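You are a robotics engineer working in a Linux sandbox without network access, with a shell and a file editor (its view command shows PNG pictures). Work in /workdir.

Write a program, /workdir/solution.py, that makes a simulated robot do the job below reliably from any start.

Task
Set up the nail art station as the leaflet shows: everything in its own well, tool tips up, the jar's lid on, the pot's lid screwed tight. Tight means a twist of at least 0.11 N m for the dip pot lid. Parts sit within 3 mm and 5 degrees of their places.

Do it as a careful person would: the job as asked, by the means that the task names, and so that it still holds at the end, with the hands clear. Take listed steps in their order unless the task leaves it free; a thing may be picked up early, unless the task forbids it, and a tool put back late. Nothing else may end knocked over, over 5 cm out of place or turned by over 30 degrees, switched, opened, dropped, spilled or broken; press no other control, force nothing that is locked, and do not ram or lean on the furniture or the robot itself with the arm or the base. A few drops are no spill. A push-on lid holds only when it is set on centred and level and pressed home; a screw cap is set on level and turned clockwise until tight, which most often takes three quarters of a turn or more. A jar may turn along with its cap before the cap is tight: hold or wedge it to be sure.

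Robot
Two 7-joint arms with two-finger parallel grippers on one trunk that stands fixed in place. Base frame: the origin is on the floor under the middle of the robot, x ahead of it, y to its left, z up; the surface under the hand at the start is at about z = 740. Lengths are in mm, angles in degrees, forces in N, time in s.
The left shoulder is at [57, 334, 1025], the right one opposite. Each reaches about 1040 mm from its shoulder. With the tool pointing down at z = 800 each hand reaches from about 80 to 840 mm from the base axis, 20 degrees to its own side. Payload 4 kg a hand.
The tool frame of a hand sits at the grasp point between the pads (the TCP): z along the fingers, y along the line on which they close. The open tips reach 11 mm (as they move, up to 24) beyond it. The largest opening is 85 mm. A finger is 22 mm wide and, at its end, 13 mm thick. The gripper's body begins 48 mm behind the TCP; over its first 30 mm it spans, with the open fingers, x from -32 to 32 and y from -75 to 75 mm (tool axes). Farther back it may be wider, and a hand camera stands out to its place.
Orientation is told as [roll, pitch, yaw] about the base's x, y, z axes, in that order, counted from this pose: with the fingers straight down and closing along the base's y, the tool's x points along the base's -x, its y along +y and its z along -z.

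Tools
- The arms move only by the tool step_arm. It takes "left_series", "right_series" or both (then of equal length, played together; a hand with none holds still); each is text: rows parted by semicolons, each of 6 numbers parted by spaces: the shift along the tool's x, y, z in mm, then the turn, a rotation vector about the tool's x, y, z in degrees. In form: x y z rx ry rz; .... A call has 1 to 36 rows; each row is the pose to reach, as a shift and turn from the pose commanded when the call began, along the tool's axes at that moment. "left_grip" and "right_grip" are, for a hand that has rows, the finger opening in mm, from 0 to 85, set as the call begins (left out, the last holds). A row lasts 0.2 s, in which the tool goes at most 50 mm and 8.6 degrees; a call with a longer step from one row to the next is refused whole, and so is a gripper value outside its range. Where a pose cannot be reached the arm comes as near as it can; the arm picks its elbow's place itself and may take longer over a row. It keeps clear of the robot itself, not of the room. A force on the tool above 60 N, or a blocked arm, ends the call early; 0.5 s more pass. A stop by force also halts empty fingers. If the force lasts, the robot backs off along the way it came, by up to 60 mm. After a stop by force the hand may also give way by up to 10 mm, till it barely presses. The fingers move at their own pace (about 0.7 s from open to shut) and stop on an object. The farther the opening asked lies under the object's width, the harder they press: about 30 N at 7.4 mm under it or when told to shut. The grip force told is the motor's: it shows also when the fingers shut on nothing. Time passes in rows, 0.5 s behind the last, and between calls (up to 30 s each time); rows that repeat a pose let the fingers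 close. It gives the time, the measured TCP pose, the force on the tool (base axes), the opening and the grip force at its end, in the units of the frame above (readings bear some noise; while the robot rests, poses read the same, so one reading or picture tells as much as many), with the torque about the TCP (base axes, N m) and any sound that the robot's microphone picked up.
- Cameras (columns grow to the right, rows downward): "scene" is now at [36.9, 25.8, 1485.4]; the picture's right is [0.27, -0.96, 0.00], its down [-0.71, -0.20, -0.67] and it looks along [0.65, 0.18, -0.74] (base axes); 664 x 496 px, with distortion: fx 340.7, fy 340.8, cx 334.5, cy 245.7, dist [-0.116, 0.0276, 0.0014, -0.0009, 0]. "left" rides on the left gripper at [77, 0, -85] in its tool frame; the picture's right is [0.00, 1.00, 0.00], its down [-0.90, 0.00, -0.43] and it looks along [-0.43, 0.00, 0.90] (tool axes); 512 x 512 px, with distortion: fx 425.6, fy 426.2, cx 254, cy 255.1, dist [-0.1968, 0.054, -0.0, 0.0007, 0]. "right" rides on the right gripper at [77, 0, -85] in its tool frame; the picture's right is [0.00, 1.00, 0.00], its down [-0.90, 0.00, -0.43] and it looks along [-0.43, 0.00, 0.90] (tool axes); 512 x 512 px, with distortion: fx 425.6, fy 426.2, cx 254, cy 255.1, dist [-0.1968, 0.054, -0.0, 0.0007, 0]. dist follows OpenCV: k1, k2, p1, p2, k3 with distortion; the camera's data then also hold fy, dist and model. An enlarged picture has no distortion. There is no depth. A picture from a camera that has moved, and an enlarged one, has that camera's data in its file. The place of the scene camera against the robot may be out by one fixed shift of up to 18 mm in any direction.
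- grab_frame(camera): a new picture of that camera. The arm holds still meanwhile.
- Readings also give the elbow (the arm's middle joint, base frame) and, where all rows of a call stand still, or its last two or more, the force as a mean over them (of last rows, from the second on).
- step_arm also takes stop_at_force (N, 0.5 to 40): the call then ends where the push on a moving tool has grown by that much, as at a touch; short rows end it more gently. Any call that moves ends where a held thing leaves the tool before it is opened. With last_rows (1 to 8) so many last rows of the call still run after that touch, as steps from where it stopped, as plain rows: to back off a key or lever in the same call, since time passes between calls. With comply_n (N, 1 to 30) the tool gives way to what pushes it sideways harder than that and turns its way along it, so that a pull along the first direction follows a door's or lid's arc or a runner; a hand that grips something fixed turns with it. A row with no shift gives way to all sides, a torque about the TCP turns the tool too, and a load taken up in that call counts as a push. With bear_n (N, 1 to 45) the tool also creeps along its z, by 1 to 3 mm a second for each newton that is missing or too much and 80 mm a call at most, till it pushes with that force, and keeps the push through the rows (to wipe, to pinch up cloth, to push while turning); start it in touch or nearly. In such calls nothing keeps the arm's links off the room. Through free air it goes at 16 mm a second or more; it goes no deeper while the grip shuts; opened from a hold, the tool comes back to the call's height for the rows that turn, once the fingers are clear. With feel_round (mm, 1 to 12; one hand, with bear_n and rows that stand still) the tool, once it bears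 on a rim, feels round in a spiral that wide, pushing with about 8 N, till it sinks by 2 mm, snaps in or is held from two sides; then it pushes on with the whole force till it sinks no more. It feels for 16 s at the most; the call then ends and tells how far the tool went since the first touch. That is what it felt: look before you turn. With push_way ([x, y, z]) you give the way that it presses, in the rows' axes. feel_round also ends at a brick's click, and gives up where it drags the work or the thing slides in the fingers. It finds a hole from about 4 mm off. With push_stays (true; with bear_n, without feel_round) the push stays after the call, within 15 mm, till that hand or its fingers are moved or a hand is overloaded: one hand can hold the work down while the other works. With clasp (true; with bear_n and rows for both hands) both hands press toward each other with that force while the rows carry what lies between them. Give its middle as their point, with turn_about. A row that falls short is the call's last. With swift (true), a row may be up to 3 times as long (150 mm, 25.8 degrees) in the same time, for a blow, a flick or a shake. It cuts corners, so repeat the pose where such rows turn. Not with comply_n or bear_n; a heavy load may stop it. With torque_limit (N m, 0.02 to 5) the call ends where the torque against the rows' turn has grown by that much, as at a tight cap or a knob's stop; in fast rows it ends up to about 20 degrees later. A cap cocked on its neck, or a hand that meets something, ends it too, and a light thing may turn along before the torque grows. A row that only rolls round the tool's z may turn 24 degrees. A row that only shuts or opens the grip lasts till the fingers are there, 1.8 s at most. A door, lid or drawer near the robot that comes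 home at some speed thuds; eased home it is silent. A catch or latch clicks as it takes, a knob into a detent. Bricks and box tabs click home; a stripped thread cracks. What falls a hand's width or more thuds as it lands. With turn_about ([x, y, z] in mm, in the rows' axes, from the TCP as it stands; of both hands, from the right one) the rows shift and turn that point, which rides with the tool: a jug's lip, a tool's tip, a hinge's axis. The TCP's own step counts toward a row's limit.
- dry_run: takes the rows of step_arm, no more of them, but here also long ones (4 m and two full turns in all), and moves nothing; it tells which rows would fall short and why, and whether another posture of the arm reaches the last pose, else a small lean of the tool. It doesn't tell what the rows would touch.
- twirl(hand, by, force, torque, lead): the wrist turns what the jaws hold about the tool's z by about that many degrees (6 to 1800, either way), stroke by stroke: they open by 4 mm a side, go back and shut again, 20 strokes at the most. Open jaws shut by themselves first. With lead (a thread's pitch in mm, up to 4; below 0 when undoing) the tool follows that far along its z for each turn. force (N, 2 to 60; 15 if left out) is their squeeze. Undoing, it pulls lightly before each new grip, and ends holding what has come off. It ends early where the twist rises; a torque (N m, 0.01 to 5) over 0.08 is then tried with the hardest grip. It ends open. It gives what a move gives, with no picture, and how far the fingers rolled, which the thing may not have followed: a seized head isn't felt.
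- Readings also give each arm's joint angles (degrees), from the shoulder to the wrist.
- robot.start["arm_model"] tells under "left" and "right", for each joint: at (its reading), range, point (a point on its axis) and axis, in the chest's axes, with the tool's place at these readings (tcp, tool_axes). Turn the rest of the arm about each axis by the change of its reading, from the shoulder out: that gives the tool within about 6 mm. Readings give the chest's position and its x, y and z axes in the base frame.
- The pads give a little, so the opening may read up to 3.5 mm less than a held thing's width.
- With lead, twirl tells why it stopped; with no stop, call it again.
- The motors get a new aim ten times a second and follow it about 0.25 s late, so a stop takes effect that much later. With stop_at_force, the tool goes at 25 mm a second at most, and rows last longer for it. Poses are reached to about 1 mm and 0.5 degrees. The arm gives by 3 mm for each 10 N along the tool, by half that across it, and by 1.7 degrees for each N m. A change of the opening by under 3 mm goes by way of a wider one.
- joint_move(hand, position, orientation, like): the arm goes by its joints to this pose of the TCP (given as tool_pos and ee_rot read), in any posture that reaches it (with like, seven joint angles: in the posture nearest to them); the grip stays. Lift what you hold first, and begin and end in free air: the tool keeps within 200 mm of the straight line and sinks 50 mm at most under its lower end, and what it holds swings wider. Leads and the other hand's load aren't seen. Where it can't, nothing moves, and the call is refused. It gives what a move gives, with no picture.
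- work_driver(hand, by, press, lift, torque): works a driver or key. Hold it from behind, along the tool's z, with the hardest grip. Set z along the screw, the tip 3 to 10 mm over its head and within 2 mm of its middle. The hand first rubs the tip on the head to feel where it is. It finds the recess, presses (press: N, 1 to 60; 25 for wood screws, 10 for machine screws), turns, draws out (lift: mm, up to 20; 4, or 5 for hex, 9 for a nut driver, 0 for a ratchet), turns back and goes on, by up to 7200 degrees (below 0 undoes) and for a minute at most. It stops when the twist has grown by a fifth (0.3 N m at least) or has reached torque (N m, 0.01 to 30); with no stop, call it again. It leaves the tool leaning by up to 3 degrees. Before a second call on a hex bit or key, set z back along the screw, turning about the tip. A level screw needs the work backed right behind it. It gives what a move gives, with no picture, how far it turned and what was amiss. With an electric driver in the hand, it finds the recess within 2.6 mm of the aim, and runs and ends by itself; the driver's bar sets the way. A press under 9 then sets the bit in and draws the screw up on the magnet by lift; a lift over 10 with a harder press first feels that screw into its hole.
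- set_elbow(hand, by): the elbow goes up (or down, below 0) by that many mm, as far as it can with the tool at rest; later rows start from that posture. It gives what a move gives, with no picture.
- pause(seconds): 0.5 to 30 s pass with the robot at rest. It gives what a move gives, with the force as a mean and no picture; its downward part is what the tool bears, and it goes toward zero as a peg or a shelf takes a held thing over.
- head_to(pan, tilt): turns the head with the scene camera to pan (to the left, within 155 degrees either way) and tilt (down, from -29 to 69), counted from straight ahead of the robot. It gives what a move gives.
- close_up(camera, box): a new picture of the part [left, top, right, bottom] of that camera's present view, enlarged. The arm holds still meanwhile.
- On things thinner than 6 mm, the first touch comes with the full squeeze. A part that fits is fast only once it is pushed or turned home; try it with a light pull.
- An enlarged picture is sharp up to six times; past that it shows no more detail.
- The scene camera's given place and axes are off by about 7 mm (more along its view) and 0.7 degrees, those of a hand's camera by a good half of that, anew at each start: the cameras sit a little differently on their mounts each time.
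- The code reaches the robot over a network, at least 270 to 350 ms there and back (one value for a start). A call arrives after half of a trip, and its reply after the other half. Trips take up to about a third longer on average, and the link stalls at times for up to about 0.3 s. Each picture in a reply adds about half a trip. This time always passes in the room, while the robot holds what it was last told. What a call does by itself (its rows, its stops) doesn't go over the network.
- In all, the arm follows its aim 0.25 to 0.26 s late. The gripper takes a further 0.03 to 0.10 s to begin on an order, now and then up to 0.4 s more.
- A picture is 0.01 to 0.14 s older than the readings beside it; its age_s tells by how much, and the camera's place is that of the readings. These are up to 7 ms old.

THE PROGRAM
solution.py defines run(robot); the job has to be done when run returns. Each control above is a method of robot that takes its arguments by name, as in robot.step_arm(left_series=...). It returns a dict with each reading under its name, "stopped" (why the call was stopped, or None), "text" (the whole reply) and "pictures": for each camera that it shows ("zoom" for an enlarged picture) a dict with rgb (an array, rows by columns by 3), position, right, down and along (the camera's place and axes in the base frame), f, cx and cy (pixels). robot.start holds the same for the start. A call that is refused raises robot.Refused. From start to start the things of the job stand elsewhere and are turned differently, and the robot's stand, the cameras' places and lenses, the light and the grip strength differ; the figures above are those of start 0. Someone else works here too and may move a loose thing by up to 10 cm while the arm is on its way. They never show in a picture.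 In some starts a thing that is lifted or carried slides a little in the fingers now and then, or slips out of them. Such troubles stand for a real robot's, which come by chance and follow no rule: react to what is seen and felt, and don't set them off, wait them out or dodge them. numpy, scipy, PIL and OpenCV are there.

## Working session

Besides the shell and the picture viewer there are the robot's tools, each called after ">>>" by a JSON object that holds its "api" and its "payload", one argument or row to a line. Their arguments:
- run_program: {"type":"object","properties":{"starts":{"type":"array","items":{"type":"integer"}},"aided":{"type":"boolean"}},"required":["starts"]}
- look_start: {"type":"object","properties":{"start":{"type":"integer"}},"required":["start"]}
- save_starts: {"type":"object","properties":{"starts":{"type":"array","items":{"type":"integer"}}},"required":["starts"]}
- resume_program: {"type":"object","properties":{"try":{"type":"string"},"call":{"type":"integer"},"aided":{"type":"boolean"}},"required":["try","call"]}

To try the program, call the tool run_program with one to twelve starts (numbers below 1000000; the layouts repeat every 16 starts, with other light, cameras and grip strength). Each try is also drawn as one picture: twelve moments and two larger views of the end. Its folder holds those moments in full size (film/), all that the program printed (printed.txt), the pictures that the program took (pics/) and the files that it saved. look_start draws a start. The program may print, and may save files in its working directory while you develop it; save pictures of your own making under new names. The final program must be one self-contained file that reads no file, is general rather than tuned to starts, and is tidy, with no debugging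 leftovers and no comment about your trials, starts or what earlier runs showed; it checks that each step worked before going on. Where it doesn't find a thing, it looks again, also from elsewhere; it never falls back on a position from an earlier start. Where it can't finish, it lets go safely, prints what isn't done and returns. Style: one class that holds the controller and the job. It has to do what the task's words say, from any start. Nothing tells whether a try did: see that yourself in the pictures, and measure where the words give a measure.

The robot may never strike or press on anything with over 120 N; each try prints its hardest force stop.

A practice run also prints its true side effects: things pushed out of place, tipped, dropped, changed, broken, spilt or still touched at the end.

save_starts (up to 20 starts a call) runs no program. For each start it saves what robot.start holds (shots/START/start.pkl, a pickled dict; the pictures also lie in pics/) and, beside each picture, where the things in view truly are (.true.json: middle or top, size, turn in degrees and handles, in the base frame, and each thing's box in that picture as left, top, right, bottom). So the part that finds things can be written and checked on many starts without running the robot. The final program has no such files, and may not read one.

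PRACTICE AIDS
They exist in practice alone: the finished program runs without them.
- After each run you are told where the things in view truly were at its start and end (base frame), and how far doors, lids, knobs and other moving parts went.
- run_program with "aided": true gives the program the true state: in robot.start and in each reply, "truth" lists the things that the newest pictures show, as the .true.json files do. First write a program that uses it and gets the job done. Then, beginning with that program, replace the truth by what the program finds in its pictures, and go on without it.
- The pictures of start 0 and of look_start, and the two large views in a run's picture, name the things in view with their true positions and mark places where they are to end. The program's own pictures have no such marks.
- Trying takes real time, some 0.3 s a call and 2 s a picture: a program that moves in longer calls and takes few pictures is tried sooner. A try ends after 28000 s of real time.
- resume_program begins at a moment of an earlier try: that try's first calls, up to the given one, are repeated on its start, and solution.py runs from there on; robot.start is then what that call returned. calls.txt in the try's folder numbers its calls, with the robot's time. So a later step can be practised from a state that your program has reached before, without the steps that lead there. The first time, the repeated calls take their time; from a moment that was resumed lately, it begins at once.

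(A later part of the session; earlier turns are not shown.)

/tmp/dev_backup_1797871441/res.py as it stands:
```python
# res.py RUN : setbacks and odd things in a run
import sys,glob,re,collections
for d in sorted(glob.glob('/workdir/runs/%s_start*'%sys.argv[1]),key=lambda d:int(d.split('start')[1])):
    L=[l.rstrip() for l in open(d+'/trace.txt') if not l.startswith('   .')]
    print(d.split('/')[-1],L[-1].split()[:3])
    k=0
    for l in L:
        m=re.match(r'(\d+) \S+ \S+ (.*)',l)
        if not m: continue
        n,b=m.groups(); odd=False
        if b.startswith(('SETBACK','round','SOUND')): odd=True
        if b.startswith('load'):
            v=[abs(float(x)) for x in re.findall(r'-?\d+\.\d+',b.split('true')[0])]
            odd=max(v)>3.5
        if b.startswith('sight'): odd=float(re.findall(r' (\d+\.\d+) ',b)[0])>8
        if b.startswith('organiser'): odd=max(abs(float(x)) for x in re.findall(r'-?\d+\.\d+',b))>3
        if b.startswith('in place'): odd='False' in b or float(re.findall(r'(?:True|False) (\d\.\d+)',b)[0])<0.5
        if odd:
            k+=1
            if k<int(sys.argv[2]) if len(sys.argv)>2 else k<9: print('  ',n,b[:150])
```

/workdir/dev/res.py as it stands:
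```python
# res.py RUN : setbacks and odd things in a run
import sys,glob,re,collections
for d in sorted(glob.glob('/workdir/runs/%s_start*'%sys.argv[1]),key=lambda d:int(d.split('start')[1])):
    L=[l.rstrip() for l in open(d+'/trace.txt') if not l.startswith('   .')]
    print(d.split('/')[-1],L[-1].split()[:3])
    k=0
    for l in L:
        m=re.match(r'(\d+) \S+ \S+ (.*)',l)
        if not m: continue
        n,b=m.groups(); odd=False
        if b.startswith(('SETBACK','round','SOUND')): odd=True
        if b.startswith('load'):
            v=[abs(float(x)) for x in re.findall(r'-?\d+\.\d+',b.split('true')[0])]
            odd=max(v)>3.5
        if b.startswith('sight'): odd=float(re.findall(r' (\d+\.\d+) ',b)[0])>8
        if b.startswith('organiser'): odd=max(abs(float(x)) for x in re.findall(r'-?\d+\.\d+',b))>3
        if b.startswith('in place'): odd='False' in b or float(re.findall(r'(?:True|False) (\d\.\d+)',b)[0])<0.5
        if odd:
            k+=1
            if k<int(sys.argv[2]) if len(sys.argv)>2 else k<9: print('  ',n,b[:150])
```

>>> {"api": "run_program", "payload": {
  "starts": [48,56,62,9,37,39,44,45],
  "aided": true
}}

```text
start 48: the program ran to its end; ended at 1209 s after 444 calls; force stops 0; side effects: none; picture: runs/016_start48/film.png
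truly, at the start (base frame, mm): desk organiser middle [557.0, 99.0, 757.0], turned -100.0 degrees; amber polish bottle middle [722.0, -94.0, 778.0], turned -38.0 degrees; ivory polish bottle middle [535.0, -231.0, 778.0], turned 176.0 degrees; jade polish bottle middle [463.0, -186.0, 778.0], turned -52.0 degrees; cocoa polish bottle middle [477.0, -115.0, 778.0], turned 53.0 degrees; mixing saucer middle [598.0, -145.0, 749.0], turned 79.0 degrees; dip pot middle [745.0, 239.0, 772.0], turned 168.0 degrees; wipes jar middle [694.0, 526.0, 769.0], turned 154.0 degrees; wipes jar lid middle [743.0, 114.0, 755.0], turned -135.0 degrees; marbling tool middle [618.0, 350.0, 758.0], turned -98.0 degrees; striping brush middle [615.0, 310.0, 758.0], turned -98.0 degrees; flat brush middle [622.0, 390.0, 758.0], turned -98.0 degrees; dip pot lid middle [704.0, -207.0, 747.0], turned 166.0 degrees; brush rest middle [606.0, 352.0, 749.0], turned -98.0 degrees; pleated filter middle [598.0, -415.0, 750.0], turned -94.0 degrees; teal mailer right inner wall middle [543.0, 554.0, 741.0], turned to -0.0 degrees (shut 90.0, open 0.0)
truly, at the end (base frame, mm): desk organiser middle [557.0, 99.0, 757.0], turned -100.0 degrees; amber polish bottle middle [538.0, 223.0, 794.0], turned 11.0 degrees; ivory polish bottle middle [527.0, 169.0, 794.0], turned -99.0 degrees; jade polish bottle middle [519.0, 119.0, 794.0], turned -11.0 degrees; cocoa polish bottle middle [509.0, 67.0, 794.0], turned 85.0 degrees; mixing saucer middle [499.0, 0.0, 776.0], turned -101.0 degrees; dip pot middle [616.0, 200.0, 784.0], turned 80.0 degrees; wipes jar middle [603.0, 123.0, 783.0], turned 124.0 degrees; wipes jar lid middle [602.0, 123.0, 820.0], turned -130.0 degrees; marbling tool middle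 [594.0, 52.0, 813.0], turned -130.0 degrees; striping brush middle [586.0, 12.0, 816.0], turned -116.0 degrees; flat brush middle [579.0, -27.0, 811.0], turned -101.0 degrees; dip pot lid middle [616.0, 200.0, 814.0], turned 22.0 degrees; wrist rest middle [483.0, -470.0, 757.0], turned -92.0 degrees; teal mailer right front ear middle [465.0, 624.0, 741.0], turned to -0.0 degrees (shut 90.0, open 0.0); teal mailer right inner wall middle [543.0, 554.0, 741.0], turned to -0.0 degrees (shut 90.0, open 0.0)
truly, parts that move: teal mailer right inner wall turns from 90 (shut) to 0 (open) degrees: -0 at the start, -0 to -0 on the way, -0 at the end; teal mailer right front ear turns from 90 (shut) to 0 (open) degrees: -0 at the start, -0 to -0 on the way, -0 at the end; teal mailer right wall top turns from 90 (shut) to 0 (open) degrees: -0 at the start, -0 to -0 on the way, -0 at the end; teal mailer right lid wing turns from 90 (shut) to 0 (open) degrees: 0 at the start, 0 to 0 on the way, 0 at the end; teal mailer right back ear turns from 90 (shut) to 0 (open) degrees: 0 at the start, 0 to 0 on the way, 0 at the end
180 saucer it is not where it was
not done: []

start 56: the program ran to its end; ended at 1009 s after 492 calls; force stops 0; side effects: st ball is still touched; picture: runs/016_start56/film.png
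truly, at the start (base frame, mm): desk organiser middle [517.0, 100.0, 757.0], turned 0.0 degrees; amber polish bottle middle [383.0, -105.0, 778.0], turned 163.0 degrees; ivory polish bottle middle [567.0, -58.0, 778.0], turned 36.0 degrees; jade polish bottle middle [652.0, -161.0, 778.0], turned -123.0 degrees; cocoa polish bottle middle [505.0, -233.0, 778.0], turned 92.0 degrees; mixing saucer middle [486.0, -158.0, 749.0], turned 24.0 degrees; dip pot middle [682.0, 277.0, 772.0], turned 38.0 degrees; wipes jar middle [852.0, 305.0, 769.0], turned 9.0 degrees; wipes jar lid middle [582.0, 403.0, 755.0], turned 10.0 degrees; marbling tool middle [429.0, 305.0, 758.0], turned -85.0 degrees; striping brush middle [436.0, 266.0, 758.0], turned -85.0 degrees; flat brush middle [423.0, 345.0, 758.0], turned -85.0 degrees; dip pot lid middle [612.0, -258.0, 747.0], turned 119.0 degrees; brush rest middle [417.0, 304.0, 749.0], turned -85.0 degrees; teal mailer right inner wall middle [493.0, 504.0, 741.0], turned to -0.0 degrees (shut 90.0, open 0.0); pleated filter middle [548.0, -465.0, 750.0], turned -94.0 degrees
truly, at the end (base frame, mm): desk organiser middle [517.0, 100.0, 757.0], turned 0.0 degrees; amber polish bottle middle [399.0, 58.0, 794.0], turned 179.0 degrees; ivory polish bottle middle [454.0, 58.0, 794.0], turned 0.0 degrees; jade polish bottle middle [506.0, 59.0, 794.0], turned -179.0 degrees; cocoa polish bottle middle [557.0, 57.0, 794.0], turned 142.0 degrees; mixing saucer middle [624.0, 61.0, 776.0], turned 0.0 degrees; dip pot middle [408.0, 140.0, 784.0], turned 1.0 degrees; wipes jar middle [484.0, 139.0, 783.0], turned 147.0 degrees; wipes jar lid middle [484.0, 138.0, 820.0], turned -19.0 degrees; marbling tool middle [418.0, -68.0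, 788.0], turned -151.0 degrees; striping brush middle [597.0, 146.0, 816.0], turned -16.0 degrees; flat brush middle [636.0, 146.0, 811.0], turned -1.0 degrees; dip pot lid middle [408.0, 140.0, 814.0], turned 0.0 degrees; wrist rest middle [433.0, -520.0, 757.0], turned -92.0 degrees; pleated filter middle [548.0, -580.0, 750.0], turned -85.0 degrees; pleated filter middle [548.0, -465.0, 750.0], turned -94.0 degrees
truly, parts that move: teal mailer right inner wall turns from 90 (shut) to 0 (open) degrees: -0 at the start, -0 to -0 on the way, -0 at the end; teal mailer right outer wall turns from 90 (shut) to 0 (open) degrees: -0 at the start, -0 to -0 on the way, -0 at the end; teal mailer right wall top turns from 90 (shut) to 0 (open) degrees: -0 at the start, -0 to -0 on the way, -0 at the end; teal mailer right front ear turns from 90 (shut) to 0 (open) degrees: -0 at the start, -0 to -0 on the way, -0 at the end; teal mailer right back ear turns from 90 (shut) to 0 (open) degrees: 0 at the start, 0 to 0 on the way, 0 at the end
444 marbling tool it did not go in
450 marbling tool there is nothing under it
456 marbling tool there is nothing under it
462 marbling tool there is nothing under it
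too many

start 62: the program ran to its end; ended at 1417 s after 524 calls; force stops 0; side effects: none; picture: runs/016_start62/film.png
truly, at the start (base frame, mm): desk organiser middle [598.0, 140.0, 757.0], turned -90.0 degrees; amber polish bottle middle [465.0, 43.0, 778.0], turned 136.0 degrees; ivory polish bottle middle [592.0, -137.0, 778.0], turned 168.0 degrees; jade polish bottle middle [600.0, -72.0, 778.0], turned -99.0 degrees; cocoa polish bottle middle [717.0, 119.0, 778.0], turned -94.0 degrees; mixing saucer middle [670.0, -68.0, 749.0], turned 28.0 degrees; dip pot middle [780.0, 201.0, 772.0], turned 153.0 degrees; wipes jar middle [673.0, 522.0, 769.0], turned 157.0 degrees; wipes jar lid middle [783.0, 329.0, 755.0], turned 115.0 degrees; marbling tool middle [546.0, 414.0, 758.0], turned -88.0 degrees; striping brush middle [551.0, 374.0, 758.0], turned -88.0 degrees; flat brush middle [544.0, 454.0, 758.0], turned -88.0 degrees; dip pot lid middle [672.0, -179.0, 747.0], turned 120.0 degrees; brush rest middle [534.0, 414.0, 749.0], turned -88.0 degrees; pleated filter middle [648.0, -365.0, 750.0], turned -94.0 degrees; wrist rest middle [533.0, -420.0, 757.0], turned -92.0 degrees
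truly, at the end (base frame, mm): desk organiser middle [598.0, 140.0, 757.0], turned -90.0 degrees; amber polish bottle middle [557.0, 258.0, 794.0], turned 122.0 degrees; ivory polish bottle middle [557.0, 204.0, 794.0], turned -89.0 degrees; jade polish bottle middle [557.0, 152.0, 794.0], turned 180.0 degrees; cocoa polish bottle middle [556.0, 101.0, 794.0], turned -109.0 degrees; mixing saucer middle [559.0, 33.0, 776.0], turned -90.0 degrees; dip pot middle [638.0, 250.0, 784.0], turned 90.0 degrees; wipes jar middle [639.0, 172.0, 783.0], turned 143.0 degrees; wipes jar lid middle [639.0, 172.0, 820.0], turned 117.0 degrees; marbling tool middle [645.0, 99.0, 813.0], turned -61.0 degrees; striping brush middle [643.0, 60.0, 816.0], turned -75.0 degrees; flat brush middle [643.0, 20.0, 811.0], turned -90.0 degrees; dip pot lid middle [638.0, 250.0, 814.0], turned -14.0 degrees; dust collector case middle [583.0, -670.0, 780.0], turned -90.0 degrees; teal mailer right front ear middle [515.0, 674.0, 741.0], turned to -0.0 degrees (shut 90.0, open 0.0); wrist rest middle [533.0, -420.0, 757.0], turned -92.0 degrees
truly, parts that move: teal mailer right front ear turns from 90 (shut) to 0 (open) degrees: -0 at the start, -0 to -0 on the way, -0 at the end; teal mailer right inner wall turns from 90 (shut) to 0 (open) degrees: -0 at the start, -0 to -0 on the way, -0 at the end; teal mailer right wall top turns from 90 (shut) to 0 (open) degrees: -0 at the start, -0 to -0 on the way, -0 at the end; teal mailer right back ear turns from 90 (shut) to 0 (open) degrees: 0 at the start, 0 to 0 on the way, 0 at the end
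405 marbling tool the marbling tool does not sit in its place
407 marbling tool it is not where it was
430 marbling tool it was not found
449 marbling tool it is not where it was
not done: ['marbling tool']

start 9: the program ran to its end; ended at 801 s after 329 calls; force stops 0; side effects: none; picture: runs/016_start9/film.png
truly, at the start (base frame, mm): desk organiser middle [427.0, 93.0, 757.0], turned -98.0 degrees; amber polish bottle middle [498.0, -157.0, 778.0], turned -90.0 degrees; ivory polish bottle middle [551.0, -111.0, 778.0], turned 106.0 degrees; jade polish bottle middle [469.0, -256.0, 778.0], turned 32.0 degrees; cocoa polish bottle middle [347.0, -115.0, 778.0], turned -94.0 degrees; mixing saucer middle [698.0, -156.0, 749.0], turned -52.0 degrees; dip pot middle [677.0, 276.0, 772.0], turned 91.0 degrees; wipes jar middle [570.0, 481.0, 769.0], turned 113.0 degrees; wipes jar lid middle [589.0, 194.0, 755.0], turned -52.0 degrees; marbling tool middle [489.0, 345.0, 758.0], turned -100.0 degrees; striping brush middle [485.0, 305.0, 758.0], turned -100.0 degrees; flat brush middle [494.0, 385.0, 758.0], turned -100.0 degrees; dip pot lid middle [582.0, 17.0, 747.0], turned -133.0 degrees; brush rest middle [477.0, 347.0, 749.0], turned -100.0 degrees; teal mailer right inner wall middle [443.0, 555.0, 741.0], turned to -0.0 degrees (shut 90.0, open 0.0); teal mailer right wall top middle [443.0, 585.0, 741.0], turned to -0.0 degrees (shut 90.0, open 0.0)
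truly, at the end (base frame, mm): desk organiser middle [427.0, 93.0, 757.0], turned -98.0 degrees; amber polish bottle middle [401.0, 216.0, 794.0], turned -83.0 degrees; ivory polish bottle middle [394.0, 162.0, 794.0], turned 172.0 degrees; jade polish bottle middle [387.0, 111.0, 794.0], turned 81.0 degrees; cocoa polish bottle middle [380.0, 59.0, 794.0], turned -56.0 degrees; mixing saucer middle [374.0, -8.0, 776.0], turned -97.0 degrees; dip pot middle [481.0, 197.0, 784.0], turned 82.0 degrees; wipes jar middle [471.0, 119.0, 783.0], turned 92.0 degrees; wipes jar lid middle [470.0, 119.0, 820.0], turned -42.0 degrees; marbling tool middle [467.0, 48.0, 813.0], turned -128.0 degrees; striping brush middle [461.0, 9.0, 816.0], turned -113.0 degrees; flat brush middle [456.0, -31.0, 811.0], turned -98.0 degrees; dip pot lid middle [481.0, 197.0, 814.0], turned 54.0 degrees; pleated filter middle [498.0, -530.0, 750.0], turned -85.0 degrees; teal mailer right inner wall middle [443.0, 555.0, 741.0], turned to -0.0 degrees (shut 90.0, open 0.0); teal mailer right wall top middle [443.0, 585.0, 741.0], turned to -0.0 degrees (shut 90.0, open 0.0)
truly, parts that move: teal mailer right inner wall turns from 90 (shut) to 0 (open) degrees: -0 at the start, -0 to -0 on the way, -0 at the end; teal mailer right wall top turns from 90 (shut) to 0 (open) degrees: -0 at the start, -0 to -0 on the way, -0 at the end; teal mailer right outer wall turns from 90 (shut) to 0 (open) degrees: -0 at the start, -0 to -0 on the way, -0 at the end; teal mailer right back ear turns from 90 (shut) to 0 (open) degrees: 0 at the start, 0 to 0 on the way, 0 at the end; teal mailer right lid wing turns from 90 (shut) to 0 (open) degrees: 0 at the start, 0 to 0 on the way, 0 at the end
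not done: []

start 37: the program ran to its end; ended at 842 s after 380 calls; force stops 0; side effects: none; picture: runs/016_start37/film.png
truly, at the start (base frame, mm): desk organiser middle [382.0, -7.0, 757.0], turned -82.0 degrees; amber polish bottle middle [372.0, -246.0, 778.0], turned 5.0 degrees; ivory polish bottle middle [459.0, -223.0, 778.0], turned -91.0 degrees; jade polish bottle middle [383.0, -309.0, 778.0], turned 145.0 degrees; cocoa polish bottle middle [551.0, -95.0, 778.0], turned 157.0 degrees; mixing saucer middle [535.0, -171.0, 749.0], turned 105.0 degrees; dip pot middle [355.0, 418.0, 772.0], turned -51.0 degrees; wipes jar middle [525.0, 417.0, 769.0], turned 57.0 degrees; wipes jar lid middle [716.0, 223.0, 755.0], turned 53.0 degrees; marbling tool middle [452.0, 284.0, 758.0], turned -121.0 degrees; striping brush middle [434.0, 249.0, 758.0], turned -121.0 degrees; flat brush middle [471.0, 320.0, 758.0], turned -121.0 degrees; dip pot lid middle [555.0, 39.0, 747.0], turned -154.0 degrees; brush rest middle [442.0, 291.0, 749.0], turned -121.0 degrees; station leaflet middle [753.0, -86.0, 873.0], turned -81.0 degrees; teal mailer right inner wall middle [393.0, 505.0, 741.0], turned to -0.0 degrees (shut 90.0, open 0.0)
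truly, at the end (base frame, mm): desk organiser middle [382.0, -7.0, 757.0], turned -82.0 degrees; amber polish bottle middle [323.0, 104.0, 794.0], turned 51.0 degrees; ivory polish bottle middle [331.0, 51.0, 794.0], turned 8.0 degrees; jade polish bottle middle [339.0, -1.0, 794.0], turned -173.0 degrees; cocoa polish bottle middle [346.0, -51.0, 794.0], turned 165.0 degrees; mixing saucer middle [357.0, -119.0, 776.0], turned -82.0 degrees; dip pot middle [405.0, 108.0, 784.0], turned -82.0 degrees; wipes jar middle [417.0, 31.0, 783.0], turned 19.0 degrees; wipes jar lid middle [416.0, 30.0, 820.0], turned 45.0 degrees; marbling tool middle [432.0, -40.0, 813.0], turned -114.0 degrees; striping brush middle [438.0, -79.0, 816.0], turned -112.0 degrees; flat brush middle [443.0, -119.0, 811.0], turned -82.0 degrees; dip pot lid middle [405.0, 108.0, 814.0], turned 15.0 degrees; pleated filter middle [448.0, -580.0, 750.0], turned -85.0 degrees; teal mailer right back ear middle [471.0, 574.0, 741.0], turned to 0.0 degrees (shut 90.0, open 0.0); teal mailer right outer wall middle [393.0, 565.0, 741.0], turned to -0.0 degrees (shut 90.0, open 0.0)
truly, parts that move: teal mailer right inner wall turns from 90 (shut) to 0 (open) degrees: -0 at the start, -0 to -0 on the way, -0 at the end; teal mailer right back ear turns from 90 (shut) to 0 (open) degrees: 0 at the start, 0 to 0 on the way, 0 at the end; teal mailer right outer wall turns from 90 (shut) to 0 (open) degrees: -0 at the start, -0 to -0 on the way, -0 at the end; teal mailer right wall top turns from 90 (shut) to 0 (open) degrees: -0 at the start, -0 to -0 on the way, -0 at the end; teal mailer right lid wing turns from 90 (shut) to 0 (open) degrees: 0 at the start, 0 to 0 on the way, 0 at the end
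129 saucer it was moved
not done: []

start 39: the program ran to its end; ended at 805 s after 347 calls; force stops 0; side effects: none; picture: runs/016_start39/film.png
truly, at the start (base frame, mm): desk organiser middle [439.0, 12.0, 757.0], turned -92.0 degrees; amber polish bottle middle [450.0, -282.0, 778.0], turned 170.0 degrees; ivory polish bottle middle [453.0, -194.0, 778.0], turned 138.0 degrees; jade polish bottle middle [335.0, -182.0, 778.0], turned 85.0 degrees; cocoa polish bottle middle [650.0, -160.0, 778.0], turned 26.0 degrees; mixing saucer middle [597.0, -16.0, 749.0], turned -110.0 degrees; dip pot middle [628.0, 311.0, 772.0], turned 13.0 degrees; wipes jar middle [585.0, 439.0, 769.0], turned 137.0 degrees; wipes jar lid middle [330.0, 241.0, 755.0], turned -110.0 degrees; marbling tool middle [494.0, 270.0, 758.0], turned -64.0 degrees; striping brush middle [514.0, 236.0, 758.0], turned -64.0 degrees; flat brush middle [475.0, 306.0, 758.0], turned -64.0 degrees; dip pot lid middle [350.0, -256.0, 747.0], turned -97.0 degrees; brush rest middle [483.0, 265.0, 749.0], turned -64.0 degrees; teal mailer right inner wall middle [443.0, 505.0, 741.0], turned to -0.0 degrees (shut 90.0, open 0.0); teal mailer right wall top middle [443.0, 535.0, 741.0], turned to -0.0 degrees (shut 90.0, open 0.0)
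truly, at the end (base frame, mm): desk organiser middle [439.0, 12.0, 757.0], turned -92.0 degrees; amber polish bottle middle [403.0, 132.0, 794.0], turned -163.0 degrees; ivory polish bottle middle [399.0, 78.0, 794.0], turned 178.0 degrees; jade polish bottle middle [398.0, 26.0, 794.0], turned 179.0 degrees; cocoa polish bottle middle [396.0, -26.0, 794.0], turned 53.0 degrees; mixing saucer middle [395.0, -93.0, 776.0], turned -92.0 degrees; dip pot middle [482.0, 120.0, 784.0], turned -92.0 degrees; wipes jar middle [480.0, 43.0, 783.0], turned 109.0 degrees; wipes jar lid middle [480.0, 43.0, 820.0], turned -113.0 degrees; marbling tool middle [482.0, -29.0, 813.0], turned -122.0 degrees; striping brush middle [480.0, -69.0, 816.0], turned -107.0 degrees; flat brush middle [479.0, -110.0, 811.0], turned -92.0 degrees; dip pot lid middle [482.0, 120.0, 814.0], turned 96.0 degrees; pleated filter middle [498.0, -580.0, 750.0], turned -85.0 degrees; wrist rest middle [383.0, -520.0, 757.0], turned -92.0 degrees; teal mailer right outer wall middle [443.0, 566.0, 741.0], turned to -0.0 degrees (shut 90.0, open 0.0)
truly, parts that move: teal mailer right inner wall turns from 90 (shut) to 0 (open) degrees: -0 at the start, -0 to -0 on the way, -0 at the end; teal mailer right wall top turns from 90 (shut) to 0 (open) degrees: -0 at the start, -0 to -0 on the way, -0 at the end; teal mailer right outer wall turns from 90 (shut) to 0 (open) degrees: -0 at the start, -0 to -0 on the way, -0 at the end; teal mailer right lid wing turns from 90 (shut) to 0 (open) degrees: 0 at the start, 0 to 0 on the way, 0 at the end; teal mailer right back ear turns from 90 (shut) to 0 (open) degrees: 0 at the start, 0 to 0 on the way, 0 at the end
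not done: []

start 44: the program ran to its end; ended at 920 s after 393 calls; force stops 0; side effects: none; picture: runs/016_start44/film.png
truly, at the start (base frame, mm): desk organiser middle [522.0, 96.0, 757.0], turned -84.0 degrees; amber polish bottle middle [457.0, -156.0, 778.0], turned 74.0 degrees; ivory polish bottle middle [420.0, -243.0, 778.0], turned 159.0 degrees; jade polish bottle middle [620.0, -171.0, 778.0], turned 1.0 degrees; cocoa polish bottle middle [659.0, 42.0, 778.0], turned -119.0 degrees; mixing saucer middle [540.0, -133.0, 749.0], turned 96.0 degrees; dip pot middle [713.0, 210.0, 772.0], turned -145.0 degrees; wipes jar middle [709.0, 491.0, 769.0], turned -22.0 degrees; wipes jar lid middle [698.0, -111.0, 755.0], turned -134.0 degrees; marbling tool middle [528.0, 363.0, 758.0], turned -76.0 degrees; striping brush middle [541.0, 325.0, 758.0], turned -76.0 degrees; flat brush middle [517.0, 402.0, 758.0], turned -76.0 degrees; dip pot lid middle [825.0, -147.0, 747.0], turned 107.0 degrees; brush rest middle [517.0, 361.0, 749.0], turned -76.0 degrees
truly, at the end (base frame, mm): desk organiser middle [522.0, 96.0, 757.0], turned -84.0 degrees; amber polish bottle middle [467.0, 209.0, 794.0], turned 51.0 degrees; ivory polish bottle middle [474.0, 155.0, 794.0], turned -174.0 degrees; jade polish bottle middle [480.0, 104.0, 794.0], turned 96.0 degrees; cocoa polish bottle middle [484.0, 51.0, 794.0], turned -143.0 degrees; mixing saucer middle [494.0, -15.0, 776.0], turned -84.0 degrees; dip pot middle [550.0, 209.0, 784.0], turned 97.0 degrees; wipes jar middle [558.0, 132.0, 783.0], turned -46.0 degrees; wipes jar lid middle [557.0, 132.0, 820.0], turned -114.0 degrees; marbling tool middle [571.0, 61.0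, 813.0], turned -84.0 degrees; striping brush middle [576.0, 21.0, 816.0], turned -99.0 degrees; flat brush middle [579.0, -18.0, 811.0], turned -84.0 degrees; dip pot lid middle [550.0, 209.0, 814.0], turned -95.0 degrees; wrist rest middle [433.0, -470.0, 757.0], turned -92.0 degrees; teal mailer right inner wall middle [493.0, 554.0, 741.0], turned to -0.0 degrees (shut 90.0, open 0.0); teal mailer right wall top middle [493.0, 585.0, 741.0], turned to -0.0 degrees (shut 90.0, open 0.0)
truly, parts that move: teal mailer right inner wall turns from 90 (shut) to 0 (open) degrees: -0 at the start, -0 to -0 on the way, -0 at the end; teal mailer right wall top turns from 90 (shut) to 0 (open) degrees: -0 at the start, -0 to -0 on the way, -0 at the end; teal mailer right outer wall turns from 90 (shut) to 0 (open) degrees: -0 at the start, -0 to -0 on the way, -0 at the end; teal mailer right lid wing turns from 90 (shut) to 0 (open) degrees: 0 at the start, 0 to 0 on the way, 0 at the end; teal mailer right back ear turns from 90 (shut) to 0 (open) degrees: 0 at the start, 0 to 0 on the way, 0 at the end
171 saucer it slipped out of the fingers
not done: []

start 45: the program ran to its end; ended at 833 s after 355 calls; force stops 0; side effects: none; picture: runs/016_start45/film.png
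truly, at the start (base frame, mm): desk organiser middle [536.0, -87.0, 757.0], turned -92.0 degrees; amber polish bottle middle [488.0, -282.0, 778.0], turned 4.0 degrees; ivory polish bottle middle [706.0, -403.0, 778.0], turned 74.0 degrees; jade polish bottle middle [636.0, -398.0, 778.0], turned -111.0 degrees; cocoa polish bottle middle [487.0, -350.0, 778.0], turned 59.0 degrees; mixing saucer middle [679.0, -206.0, 749.0], turned 118.0 degrees; dip pot middle [662.0, 290.0, 772.0], turned 85.0 degrees; wipes jar middle [714.0, 98.0, 769.0], turned 90.0 degrees; wipes jar lid middle [730.0, -14.0, 755.0], turned 54.0 degrees; marbling tool middle [588.0, 193.0, 758.0], turned -94.0 degrees; striping brush middle [589.0, 153.0, 758.0], turned -94.0 degrees; flat brush middle [590.0, 233.0, 758.0], turned -94.0 degrees; dip pot lid middle [704.0, -102.0, 747.0], turned 113.0 degrees; brush rest middle [576.0, 194.0, 749.0], turned -94.0 degrees; teal mailer right inner wall middle [543.0, 404.0, 741.0], turned to -0.0 degrees (shut 90.0, open 0.0); teal mailer right wall top middle [543.0, 435.0, 741.0], turned to -0.0 degrees (shut 90.0, open 0.0)
truly, at the end (base frame, mm): desk organiser middle [536.0, -87.0, 757.0], turned -92.0 degrees; amber polish bottle middle [497.0, 33.0, 794.0], turned 32.0 degrees; ivory polish bottle middle [497.0, -21.0, 794.0], turned 178.0 degrees; jade polish bottle middle [494.0, -73.0, 794.0], turned -3.0 degrees; cocoa polish bottle middle [492.0, -125.0, 794.0], turned 72.0 degrees; mixing saucer middle [493.0, -193.0, 776.0], turned -92.0 degrees; dip pot middle [579.0, 21.0, 784.0], turned -92.0 degrees; wipes jar middle [577.0, -56.0, 783.0], turned 58.0 degrees; wipes jar lid middle [578.0, -55.0, 820.0], turned 81.0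 degrees; marbling tool middle [580.0, -128.0, 813.0], turned -122.0 degrees; striping brush middle [578.0, -169.0, 816.0], turned -107.0 degrees; flat brush middle [577.0, -208.0, 811.0], turned -92.0 degrees; dip pot lid middle [579.0, 21.0, 814.0], turned -71.0 degrees; wrist rest middle [483.0, -620.0, 757.0], turned -92.0 degrees; teal mailer front wall middle [464.0, 580.0, 741.0], turned to 0.0 degrees (shut 90.0, open 0.0); teal mailer middle [543.0, 580.0, 741.0], turned -90.0 degrees
truly, parts that move: teal mailer right inner wall turns from 90 (shut) to 0 (open) degrees: -0 at the start, -0 to -0 on the way, -0 at the end; teal mailer right wall top turns from 90 (shut) to 0 (open) degrees: -0 at the start, -0 to -0 on the way, -0 at the end; teal mailer front wall turns from 90 (shut) to 0 (open) degrees: 0 at the start, 0 to 0 on the way, 0 at the end; teal mailer right front ear turns from 90 (shut) to 0 (open) degrees: -0 at the start, -0 to -0 on the way, -0 at the end
not done: []
```

```bash
cd /workdir/dev && python res.py 016 14; grep -n "" ../runs/016_start56/trace.txt | awk -F: '$1>0' | sed -n '/^[0-9]*:40[0-9] /,$p' | cut -c1-220 | head -90
```

```text
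016_start9 ['328', 't788', 'r1128']
016_start37 ['379', 't829', 'r1175']
   129 sight saucer 50.21 [530.0, -221.7, 739.9]@-0.0 err[-1.0, 0.3, -0.1] true@113.0/0
   129 SETBACK saucer it was moved @pick<put_away
016_start39 ['346', 't792', 'r1122']
016_start44 ['392', 't909', 'r1251']
   171 SETBACK saucer it slipped out of the fingers @play<travel<reach_out<line_up<insert<put_away
   179 round saucer [523.6, -87.9] True [531.8, -113.7, 740.9]@-0.0 err[-0.2, 0.3, 0.9] true@142.0/0
   282 load amber [0.2, -0.3, 4.6] [0.1, 0.5, -0.1] err[-0.8, 1.5, -0.3] true@50.0/0
016_start45 ['354', 't821', 'r1141']
016_start48 ['443', 't1198', 'r1638']
   58 load pot [-0.3, 0.2, 3.6] [-0.1, 2.1, 0.5] err[-0.6, 0.2, 1.0] true@80.0/2
   180 SETBACK saucer it is not where it was @sight<sight<pick<true_up
   186 round saucer [498.6, -0.2] False None [[498.0, 1.0, 776.0], 0]
   197 round saucer [498.6, -0.2] False None [[498.0, 1.0, 776.0], 0]
   204 round saucer [570.0, 30.0] True [498.0, 0.5, 767.8]@90.3 err[0.0, -0.5, 0.8] true@-21.0/0
   257 load jade [2.7, 0.6, 27.8] [-0.1, 0.2, 0.1] err[0.5, -0.4, 0.7] true@-11.0/1
016_start56 ['492', 't1009', 'r1424']
   345 load marbling tool [-0.3, -0.4, -0.5] [0.0, 0.0, -0.1] err[0.2, 21.8, 27.1] true@-180.0/142
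   360 load marbling tool [-0.4, -0.0, 0.1] [-0.1, -0.1, 0.0] err[0.3, -0.1, 33.7] true@150.0/180
   373 load marbling tool [-0.4, -0.2, -0.0] [0.2, -0.1, -0.0] err[-0.4, 0.0, 27.9] true@165.0/179
   397 load marbling tool [-0.2, 0.0, -0.3] [-0.0, 0.0, -0.0] err[0.2, -0.3, 28.3] true@165.0/179
   427 load marbling tool [-0.4, 0.3, -0.3] [-0.2, 0.0, -0.0] err[0.5, -0.5, 28.0] true@165.0/178
   444 SETBACK marbling tool it did not go in @insert<put_away
   447 load marbling tool [-1.8, -0.5, -0.2] [0.1, -0.3, 0.1] err[-24.3, -14.1, 8.4] true@-150.0/111
   450 SETBACK marbling tool there is nothing under it @let_go<recover
   452 load marbling tool [-0.2, -0.1, 15.6] [0.2, -0.1, -0.0] err[-13.2, -7.4, -5.4] true@-151.0/101
   456 SETBACK marbling tool there is nothing under it @let_go<recover
   458 load marbling tool [-0.3, -0.0, -0.1] [0.0, -0.1, -0.0] err[-13.6, -7.7, -5.6] true@-149.0/101
   462 SETBACK marbling tool there is nothing under it @let_go<recover
   468 SETBACK marbling tool there is nothing under it @let_go<recover
016_start62 ['523', 't1404', 'r1868']
   405 in place marbling tool False 0.33 [-1.5, -0.3] 0.00 err[-2.6, 1.2, 0.7] true@-61.0/3
   405 SETBACK marbling tool the marbling tool does not sit in its place @check<put_away
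   407 SETBACK marbling tool it is not where it was @sight<sight<pick<put_away
   413 round marbling tool [642.3, 100.2] False None [[645.0, 99.0, 813.0], 3]
   424 round marbling tool [642.3, 100.2] False None [[645.0, 99.0, 813.0], 3]
   430 round marbling tool [570.0, 30.0] False None [[645.0, 99.0, 813.0], 3]
   430 round marbling tool [770.0, 30.0] False None [[645.0, 99.0, 813.0], 3]
   430 SETBACK marbling tool it was not found @seek<pick<put_away
   436 round marbling tool [642.3, 100.2] False None [[645.0, 99.0, 813.0], 3]
   447 round marbling tool [570.0, 230.0] True [644.6, 99.5, 746.1]@91.7 err[-0.4, 0.5, 0.1] true@-61.0/3
   449 SETBACK marbling tool it is not where it was @sight<sight<pick<put_away
   455 round marbling tool [644.6, 99.5] False None [[645.0, 99.0, 813.0], 3]
   467 round marbling tool [644.6, 99.5] False None [[645.0, 99.0, 813.0], 3]
486:402 t868 r1214 lower marbling tool 27.13 [0.4, -0.8]
487:   . 403 t869 step l n1  -> [559.8, 146.1, 883.7] [0.3, -0.4, 165.4] w7.7 F[-0.5, -0.7, -0.5] M[-0.11, 0.06, -0.02] j[22, 39, 4, 82, -3, 60, -3] 
488:   . 404 t870 step l n1  -> [560.1, 147.1, 885.7] [0.4, -0.2, 165.4] w7.7 F[-1.2, -0.9, 1.0] M[-0.09, 0.19, 0.02] j[22, 38, 4, 82, -3, 60, -3] 
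489:   . 405 t871 step l n1  -> [559.8, 146.5, 885.2] [0.0, -0.1, 164.9] w7.7 F[-1.3, -0.7, 0.6] M[-0.11, 0.13, -0.03] j[22, 38, 4, 82, -3, 60, -3] 
490:   . 406 t874 step l n23 {'stop_at_force': 2.5} -> [559.3, 146.4, 881.4] [0.1, 0.0, 164.9] w7.7 F[-0.5, -1.8, -0.1] M[-0.17, 0.12, 0.0] j[22, 39, 4, 83, -3, 59, -3] stopped in row 8 (left hand): the force on the tool
491:406 t874 r1225 lower marbling tool 27.02 [-0.1, -0.4]
492:   . 407 t875 step l n1  -> [558.6, 146.9, 884.6] [-0.1, 0.0, 165.4] w7.7 F[0.1, -1.8, -0.3] M[-0.18, -0.02, 0.02] j[22, 38, 4, 83, -3, 59, -3] 
493:   . 408 t876 step l n1  -> [557.7, 147.0, 886.0] [-0.2, 0.1, 165.4] w7.7 F[0.5, -1.2, 0.9] M[-0.15, -0.12, -0.02] j[22, 38, 4, 83, -2, 59, -4] 
494:   . 409 t877 step l n1  -> [557.9, 146.6, 884.4] [0.1, -0.3, 164.9] w7.7 F[0.9, -1.9, -0.2] M[-0.11, -0.03, -0.01] j[22, 38, 4, 82, -3, 60, -3] 
495:   . 410 t879 step l n23 {'stop_at_force': 2.5} -> [556.6, 146.9, 881.7] [0.1, 0.0, 164.9] w7.7 F[0.8, -1.6, 0.3] M[-0.21, -0.05, -0.03] j[22, 38, 4, 83, -3, 59, -3] stopped in row 7 (left hand): the force on the too
496:410 t879 r1236 lower marbling tool 27.32 [-0.9, -0.3]
497:   . 411 t880 step l n1  -> [556.3, 147.4, 883.8] [0.1, -0.3, 165.4] w7.7 F[0.9, -2.6, 1.0] M[-0.17, -0.12, -0.01] j[22, 38, 4, 83, -3, 60, -3] 
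498:   . 412 t881 step l n1  -> [555.8, 146.1, 885.7] [-0.3, -0.5, 164.9] w7.7 F[-0.3, -0.6, 0.1] M[-0.01, -0.07, 0.01] j[23, 38, 4, 82, -2, 60, -3] 
499:   . 413 t882 step l n1  -> [556.3, 145.1, 884.6] [0.0, 0.1, 165.4] w7.7 F[-0.1, -0.8, -0.6] M[-0.03, 0.01, -0.03] j[22, 38, 4, 83, -3, 59, -4] 
500:   . 414 t884 step l n1  -> [557.3, 145.2, 884.7] [0.2, -0.4, 164.9] w7.7 F[0.1, -1.0, 0.7] M[0.01, 0.0, -0.05] j[22, 38, 3, 82, -3, 60, -3] 
501:   . 415 t886 step l n23 {'stop_at_force': 2.5} -> [557.2, 145.1, 881.3] [0.1, -0.4, 164.9] w7.7 F[-0.4, -0.1, -0.3] M[-0.01, 0.04, -0.04] j[22, 39, 3, 82, -3, 59, -3] stopped in row 9 (left hand): the force on the t
502:415 t886 r1248 lower marbling tool 26.93 [0.5, -0.7]
503:   . 416 t887 step l n1  -> [556.1, 144.2, 885.3] [0.0, 0.1, 165.4] w7.7 F[-0.5, 0.3, 0.0] M[0.0, -0.01, -0.01] j[23, 38, 4, 83, -3, 59, -4] 
504:   . 417 t889 step l n23 {'stop_at_force': 2.5} -> [555.7, 144.5, 881.6] [0.0, 0.1, 165.4] w7.7 F[0.2, 0.1, 0.5] M[-0.01, 0.0, 0.04] j[22, 38, 4, 83, -3, 58, -4] stopped in row 7 (left hand): the force on the tool ch
505:417 t889 r1253 lower marbling tool 27.22 [-0.1, 0.5]
506:   . 418 t890 step l n1  -> [558.0, 143.0, 884.7] [-0.3, -0.2, 165.4] w7.7 F[-1.7, 1.4, 0.6] M[0.19, 0.13, 0.02] j[23, 38, 4, 82, -2, 60, -4] 
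507:   . 419 t893 step l n23 {'stop_at_force': 2.5} -> [558.2, 143.1, 881.5] [0.1, -0.2, 165.4] w7.7 F[0.0, 1.4, 0.9] M[0.09, 0.03, 0.0] j[22, 39, 4, 82, -3, 59, -4] stopped in row 8 (left hand): the force on the tool ch
508:419 t893 r1261 lower marbling tool 27.13 [0.3, 0.3]
509:   . 420 t894 step l n1  -> [559.3, 143.2, 884.7] [0.1, -0.3, 164.8] w7.7 F[0.1, 1.0, -1.0] M[0.02, 0.07, -0.01] j[22, 39, 3, 82, -3, 60, -3] 
510:   . 421 t896 step l n23 {'stop_at_force': 2.5} -> [559.1, 142.8, 881.5] [-0.2, -0.4, 164.8] w7.7 F[-0.7, 1.1, 0.0] M[0.05, -0.03, 0.02] j[23, 39, 4, 82, -2, 60, -4] stopped in row 7 (left hand): the force on the too
511:421 t896 r1268 lower marbling tool 27.13 [-0.8, 0.2]
512:   . 422 t898 step l n1  -> [560.2, 144.2, 884.7] [0.2, -0.1, 165.3] w7.7 F[-1.6, 0.4, 0.6] M[0.04, 0.12, -0.02] j[22, 39, 4, 82, -3, 60, -3] 
513:   . 423 t899 step l n1  -> [561.1, 145.2, 884.7] [0.3, 0.0, 165.3] w7.7 F[-1.9, -0.7, 0.1] M[-0.01, 0.17, -0.01] j[22, 39, 3, 82, -3, 60, -3] 
514:   . 424 t901 step l n1  -> [560.0, 145.1, 884.7] [-0.2, -0.2, 165.3] w7.7 F[1.1, 0.5, -0.3] M[0.01, 0.04, 0.02] j[22, 39, 4, 82, -2, 60, -4] 
515:   . 425 t903 step l n23 {'stop_at_force': 2.5} -> [560.2, 145.4, 881.3] [0.0, -0.2, 165.3] w7.7 F[-0.6, -0.1, 0.8] M[-0.06, 0.09, 0.01] j[22, 39, 4, 82, -3, 60, -3] stopped in row 7 (left hand): the force on the too
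516:425 t903 r1280 lower marbling tool 26.93 [-0.3, 0.6]
517:   . 426 t906 step l n7  -> [558.0, 144.0, 926.9] [-0.2, -0.2, 165.3] w7.7 F[-0.4, -0.6, -0.6] M[0.02, -0.02, 0.02] j[22, 36, 4, 79, -2, 66, -4] 
518:427 t906 r1286 load marbling tool [-0.4, 0.3, -0.3] [-0.2, 0.0, -0.0] err[0.5, -0.5, 28.0] true@165.0/178
519:427 t906 r1287 organiser [-0.3, -0.0, -0.7, 0.0, 0.0, 0.0]
520:   . 428 t908 step l n1  -> [557.3, 145.3, 912.4] [-0.2, -0.2, 165.3] w7.7 F[0.0, 0.8, -0.1] M[-0.01, 0.03, -0.01] j[22, 36, 4, 80, -2, 64, -4] 
521:   . 429 t910 step l n6 {'stop_at_force': 4} -> [558.6, 145.0, 883.8] [0.3, 0.0, 164.8] w7.7 F[-1.4, 0.0, 0.5] M[0.01, -0.02, -0.02] j[22, 38, 3, 82, -2, 59, -3] 
522:   . 430 t911 step l n1  -> [557.8, 144.9, 884.5] [-0.2, -0.1, 165.3] w7.7 F[1.1, -1.3, -0.1] M[0.01, 0.04, 0.04] j[22, 38, 3, 82, -2, 59, -4] 
523:   . 431 t912 step l n1  -> [559.0, 144.7, 883.1] [-0.2, -0.2, 165.3] w7.7 F[-0.4, 0.7, 0.3] M[-0.04, -0.01, 0.01] j[22, 39, 3, 82, -2, 60, -4] 
524:   . 432 t913 step l n1  -> [559.0, 144.7, 884.3] [-0.2, -0.2, 165.3] w7.7 F[0.8, -0.1, -0.2] M[0.02, -0.02, -0.03] j[22, 38, 3, 82, -2, 60, -4] 
525:   . 433 t914 step l n1  -> [557.9, 144.7, 883.0] [-0.2, -0.1, 165.3] w7.7 F[1.3, -0.1, 0.1] M[-0.02, 0.02, 0.0] j[22, 38, 3, 82, -2, 59, -4] 
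526:   . 434 t916 step l n23 {'stop_at_force': 2.5} -> [558.2, 144.6, 881.7] [-0.2, -0.1, 165.3] w7.7 F[-0.3, -0.3, 1.0] M[-0.03, -0.01, 0.03] j[22, 39, 3, 82, -2, 59, -4] stopped in row 6 (left hand): the force on the t
527:434 t916 r1300 lower marbling tool 28.33 [0.0, -0.1]
528:   . 435 t917 step l n1  -> [558.2, 145.4, 883.8] [-0.1, -0.1, 165.3] w7.7 F[-0.6, -0.7, 0.2] M[-0.04, 0.0, -0.01] j[22, 38, 3, 82, -2, 59, -4] 
529:   . 436 t919 step l n23 {'stop_at_force': 2.5} -> [559.1, 146.5, 881.7] [0.3, 0.0, 165.3] w7.7 F[-0.3, -0.7, 1.5] M[-0.04, 0.03, -0.02] j[22, 39, 3, 83, -3, 59, -3] stopped in row 5 (left hand): the force on the too
530:436 t919 r1306 lower marbling tool 28.33 [0.9, -0.3]
531:   . 437 t920 step l n1  -> [557.5, 144.8, 883.7] [-0.2, 0.0, 165.3] w7.7 F[1.1, -0.3, 0.5] M[-0.03, -0.13, 0.0] j[22, 38, 3, 83, -2, 59, -4] 
532:   . 438 t922 step l n23 {'stop_at_force': 2.5} -> [557.9, 144.5, 881.4] [-0.3, -0.1, 165.3] w7.7 F[1.1, -0.5, -0.6] M[-0.05, -0.11, -0.02] j[22, 39, 3, 83, -2, 59, -4] stopped in row 6 (left hand): the force on the 
533:438 t922 r1312 lower marbling tool 28.03 [1.0, 0.0]
534:   . 439 t923 step l n1  -> [558.0, 143.8, 883.7] [-0.2, -0.4, 164.7] w7.7 F[0.3, 0.6, -0.4] M[0.0, -0.1, 0.02] j[22, 39, 3, 82, -2, 60, -4] 
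535:   . 440 t924 step l n1  -> [557.9, 143.9, 883.4] [-0.2, -0.4, 165.3] w7.7 F[0.4, 0.2, -0.3] M[0.01, -0.03, 0.01] j[22, 39, 3, 82, -2, 60, -4] 
536:   . 441 t925 step l n1  -> [558.0, 143.8, 883.6] [-0.2, -0.4, 165.3] w7.7 F[0.0, 0.0, -0.2] M[-0.01, 0.0, -0.02] j[22, 39, 3, 82, -2, 60, -4] 
537:   . 442 t927 step l n23 {'stop_at_force': 2.5} -> [557.9, 143.5, 881.5] [0.0, -0.1, 165.3] w7.7 F[1.0, -0.3, 0.5] M[0.04, -0.02, 0.01] j[22, 39, 3, 82, -2, 59, -4] stopped in row 6 (left hand): the force on the tool
538:442 t927 r1320 lower marbling tool 28.13 [-0.4, -0.3]
539:   . 443 t928 step l n1  -> [559.0, 144.7, 883.7] [0.1, -0.1, 165.3] w7.7 F[1.0, -0.1, 0.6] M[0.03, 0.0, -0.01] j[22, 38, 3, 82, -2, 60, -4] 
540:   . 444 t930 step l n23 {'stop_at_force': 2.5} -> [559.4, 144.8, 881.5] [0.1, -0.1, 165.3] w7.7 F[0.3, -0.2, 0.0] M[0.0, 0.0, 0.01] j[22, 39, 3, 82, -2, 59, -4] stopped in row 7 (left hand): the force on the tool ch
541:444 t930 r1324 lower marbling tool 28.13 [-0.1, -0.4]
542:444 t930 r1324 SETBACK marbling tool it did not go in @insert<put_away
543:   . 445 t938 step l n22  -> [412.1, -90.7, 879.3] [-0.9, 70.1, -150.9] w7.7 F[0.1, 0.6, 0.2] M[0.01, -0.05, 0.01] j[95, 64, 28, 78, 42, 73, -131] 
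544:   . 446 t939 step l n4  -> [412.6, -91.6, 803.9] [0.3, 69.8, -149.6] w7.7 F[0.2, -0.2, -0.1] M[0.0, -0.04, 0.03] j[94, 72, 27, 76, 41, 70, -136] 
545:447 t939 r1340 load marbling tool [-1.8, -0.5, -0.2] [0.1, -0.3, 0.1] err[-24.3, -14.1, 8.4] true@-150.0/111
546:   . 448 t942 step l n4 {'stop_at_force': 3} -> [413.4, -89.4, 786.7] [1.2, 70.5, -148.8] w7.7 F[-0.3, 0.3, 1.9] M[0.1, -0.19, -0.01] j[94, 75, 27, 75, 41, 70, -137] 
547:   . 449 t946 step l n17 {'stop_at_force': 2.5} -> [412.8, -90.0, 769.9] [-0.2, 70.5, -150.1] w7.7 F[-1.3, -1.2, 2.2] M[0.14, -0.2, 0.06] j[94, 77, 27, 74, 40, 69, -137] 
548:   . 450 t947 step l n1 {'stop_at_force': 3} -> [413.4, -89.6, 771.0] [-0.2, 70.1, -150.2] w7.7 F[0.4, 0.9, 0.4] M[0.04, 0.02, -0.04] j[94, 76, 27, 74, 40, 69, -137] 
549:450 t947 r1347 SETBACK marbling tool there is nothing under it @let_go<recover
550:   . 451 t950 step l n7  -> [394.9, -91.1, 808.3] [-0.1, 70.0, -150.1] w7.7 F[0.2, 0.4, -0.4] M[0.0, 0.01, -0.03] j[95, 72, 26, 76, 41, 71, -136] 
551:452 t950 r1354 load marbling tool [-0.2, -0.1, 15.6] [0.2, -0.1, -0.0] err[-13.2, -7.4, -5.4] true@-151.0/101
552:   . 453 t952 step l n1  -> [380.1, -96.6, 806.4] [-0.2, 70.1, -150.6] w7.7 F[0.0, -0.3, 0.0] M[-0.01, 0.04, 0.03] j[97, 72, 26, 76, 40, 72, -137] 
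553:   . 454 t954 step l n3 {'stop_at_force': 3} -> [380.0, -96.6, 793.5] [-0.2, 70.1, -150.6] w7.7 F[-0.1, 0.2, 0.1] M[0.0, 0.0, 0.03] j[97, 74, 26, 75, 40, 72, -137] 
554:   . 455 t958 step l n18 {'stop_at_force': 2.5} -> [379.0, -96.7, 775.7] [-0.2, 70.1, -150.2] w7.7 F[0.2, 0.7, 0.4] M[0.01, 0.0, -0.01] j[96, 76, 26, 74, 39, 72, -138] 
555:   . 456 t959 step l n1 {'stop_at_force': 3} -> [380.1, -96.6, 777.0] [-0.2, 70.1, -150.1] w7.7 F[0.3, 0.0, 0.0] M[0.04, 0.02, -0.01] j[96, 76, 26, 74, 39, 72, -138] 
556:456 t959 r1363 SETBACK marbling tool there is nothing under it @let_go<recover
557:   . 457 t962 step l n7  -> [358.4, -98.3, 814.0] [0.8, 70.3, -149.2] w7.7 F[-0.3, -0.4, -0.2] M[-0.02, 0.03, -0.02] j[97, 70, 22, 76, 42, 77, -139] 
558:458 t962 r1370 load marbling tool [-0.3, -0.0, -0.1] [0.0, -0.1, -0.0] err[-13.6, -7.7, -5.6] true@-149.0/101
559:   . 459 t964 step l n1  -> [359.2, -97.7, 807.3] [0.3, 69.8, -149.7] w7.7 F[-0.2, -0.8, 0.0] M[0.0, 0.04, -0.04] j[96, 71, 21, 76, 42, 76, -139] 
560:   . 460 t966 step l n3 {'stop_at_force': 3} -> [362.4, -96.9, 791.6] [0.2, 69.9, -149.8] w7.7 F[-0.4, -0.2, -0.1] M[0.04, 0.02, -0.03] j[96, 73, 21, 75, 42, 75, -140] 
561:   . 461 t970 step l n16 {'stop_at_force': 2.5} -> [360.0, -97.3, 775.7] [-0.5, 70.5, -150.4] w7.7 F[0.5, 0.0, 0.3] M[-0.02, -0.03, 0.03] j[96, 75, 21, 74, 42, 76, -141] 
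562:   . 462 t971 step l n1 {'stop_at_force': 3} -> [360.2, -97.6, 777.4] [-0.4, 70.5, -150.3] w7.7 F[0.3, 0.0, 0.3] M[0.03, 0.04, -0.02] j[96, 75, 21, 74, 42, 76, -141] 
563:462 t971 r1379 SETBACK marbling tool there is nothing under it @let_go<recover
564:   . 463 t974 step l n7  -> [360.5, -100.4, 802.8] [-0.4, 70.5, -150.3] w7.7 F[0.7, 0.2, -0.3] M[0.0, 0.0, -0.02] j[96, 72, 22, 75, 42, 76, -139] 
565:   . 464 t975 step l n1  -> [360.4, -101.3, 803.8] [-0.3, 70.5, -150.3] w7.7 F[-0.3, -0.4, -0.5] M[0.03, 0.02, -0.01] j[96, 72, 22, 74, 42, 77, -139] 
566:   . 465 t976 step l n1  -> [360.4, -101.2, 803.7] [-0.4, 70.5, -150.3] w7.7 F[0.1, -0.1, -0.7] M[0.01, -0.01, 0.0] j[96, 72, 22, 74, 42, 77, -139] 
567:   . 466 t977 step l n1  -> [360.4, -101.2, 803.7] [-0.4, 70.5, -150.3] w7.7 F[0.0, -0.1, 0.8] M[0.0, 0.02, -0.04] j[96, 72, 22, 74, 42, 77, -139] 
568:   . 467 t978 step l n1  -> [360.4, -101.2, 803.7] [-0.4, 70.5, -150.3] w7.7 F[-0.1, 0.6, -0.3] M[0.01, 0.02, -0.02] j[96, 72, 22, 74, 42, 77, -139] 
569:   . 468 t979 step l n7 {'stop_at_force': 3} -> [360.4, -101.2, 803.7] [-0.4, 70.5, -150.3] w7.7 F[0.6, -0.5, 0.2] M[0.0, -0.02, 0.01] j[96, 72, 22, 74, 42, 77, -139] 
570:468 t979 r1389 SETBACK marbling tool there is nothing under it @let_go<recover
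571:   . 469 t982 step l n4  -> [360.4, -101.2, 803.7] [-0.4, 70.5, -150.3] w7.7 F[0.1, 0.0, 0.2] M[0.01, -0.01, -0.02] j[96, 72, 22, 74, 42, 77, -139] 
572:   . 470 t982 step l n1  -> [360.4, -101.2, 803.7] [-0.4, 70.5, -150.3] w7.7 F[0.1, -0.3, 0.0] M[0.0, 0.01, 0.03] j[96, 72, 22, 74, 42, 77, -139] 
573:   . 471 t984 step l n1  -> [360.4, -101.2, 803.7] [-0.4, 70.5, -150.3] w7.7 F[0.4, 0.2, -0.1] M[-0.01, 0.01, -0.05] j[96, 72, 22, 74, 42, 77, -139] 
574:   . 472 t984 step l n1  -> [360.4, -101.2, 803.7] [-0.4, 70.5, -150.3] w7.7 F[0.1, 0.3, 0.1] M[-0.01, -0.01, 0.0] j[96, 72, 22, 74, 42, 77, -139] 
575:   . 473 t986 step l n1  -> [360.4, -101.2, 803.7] [-0.4, 70.5, -150.3] w7.7 F[0.0, 0.2, 0.6] M[0.01, -0.05, 0.01] j[96, 72, 22, 74, 42, 77, -139] 
```

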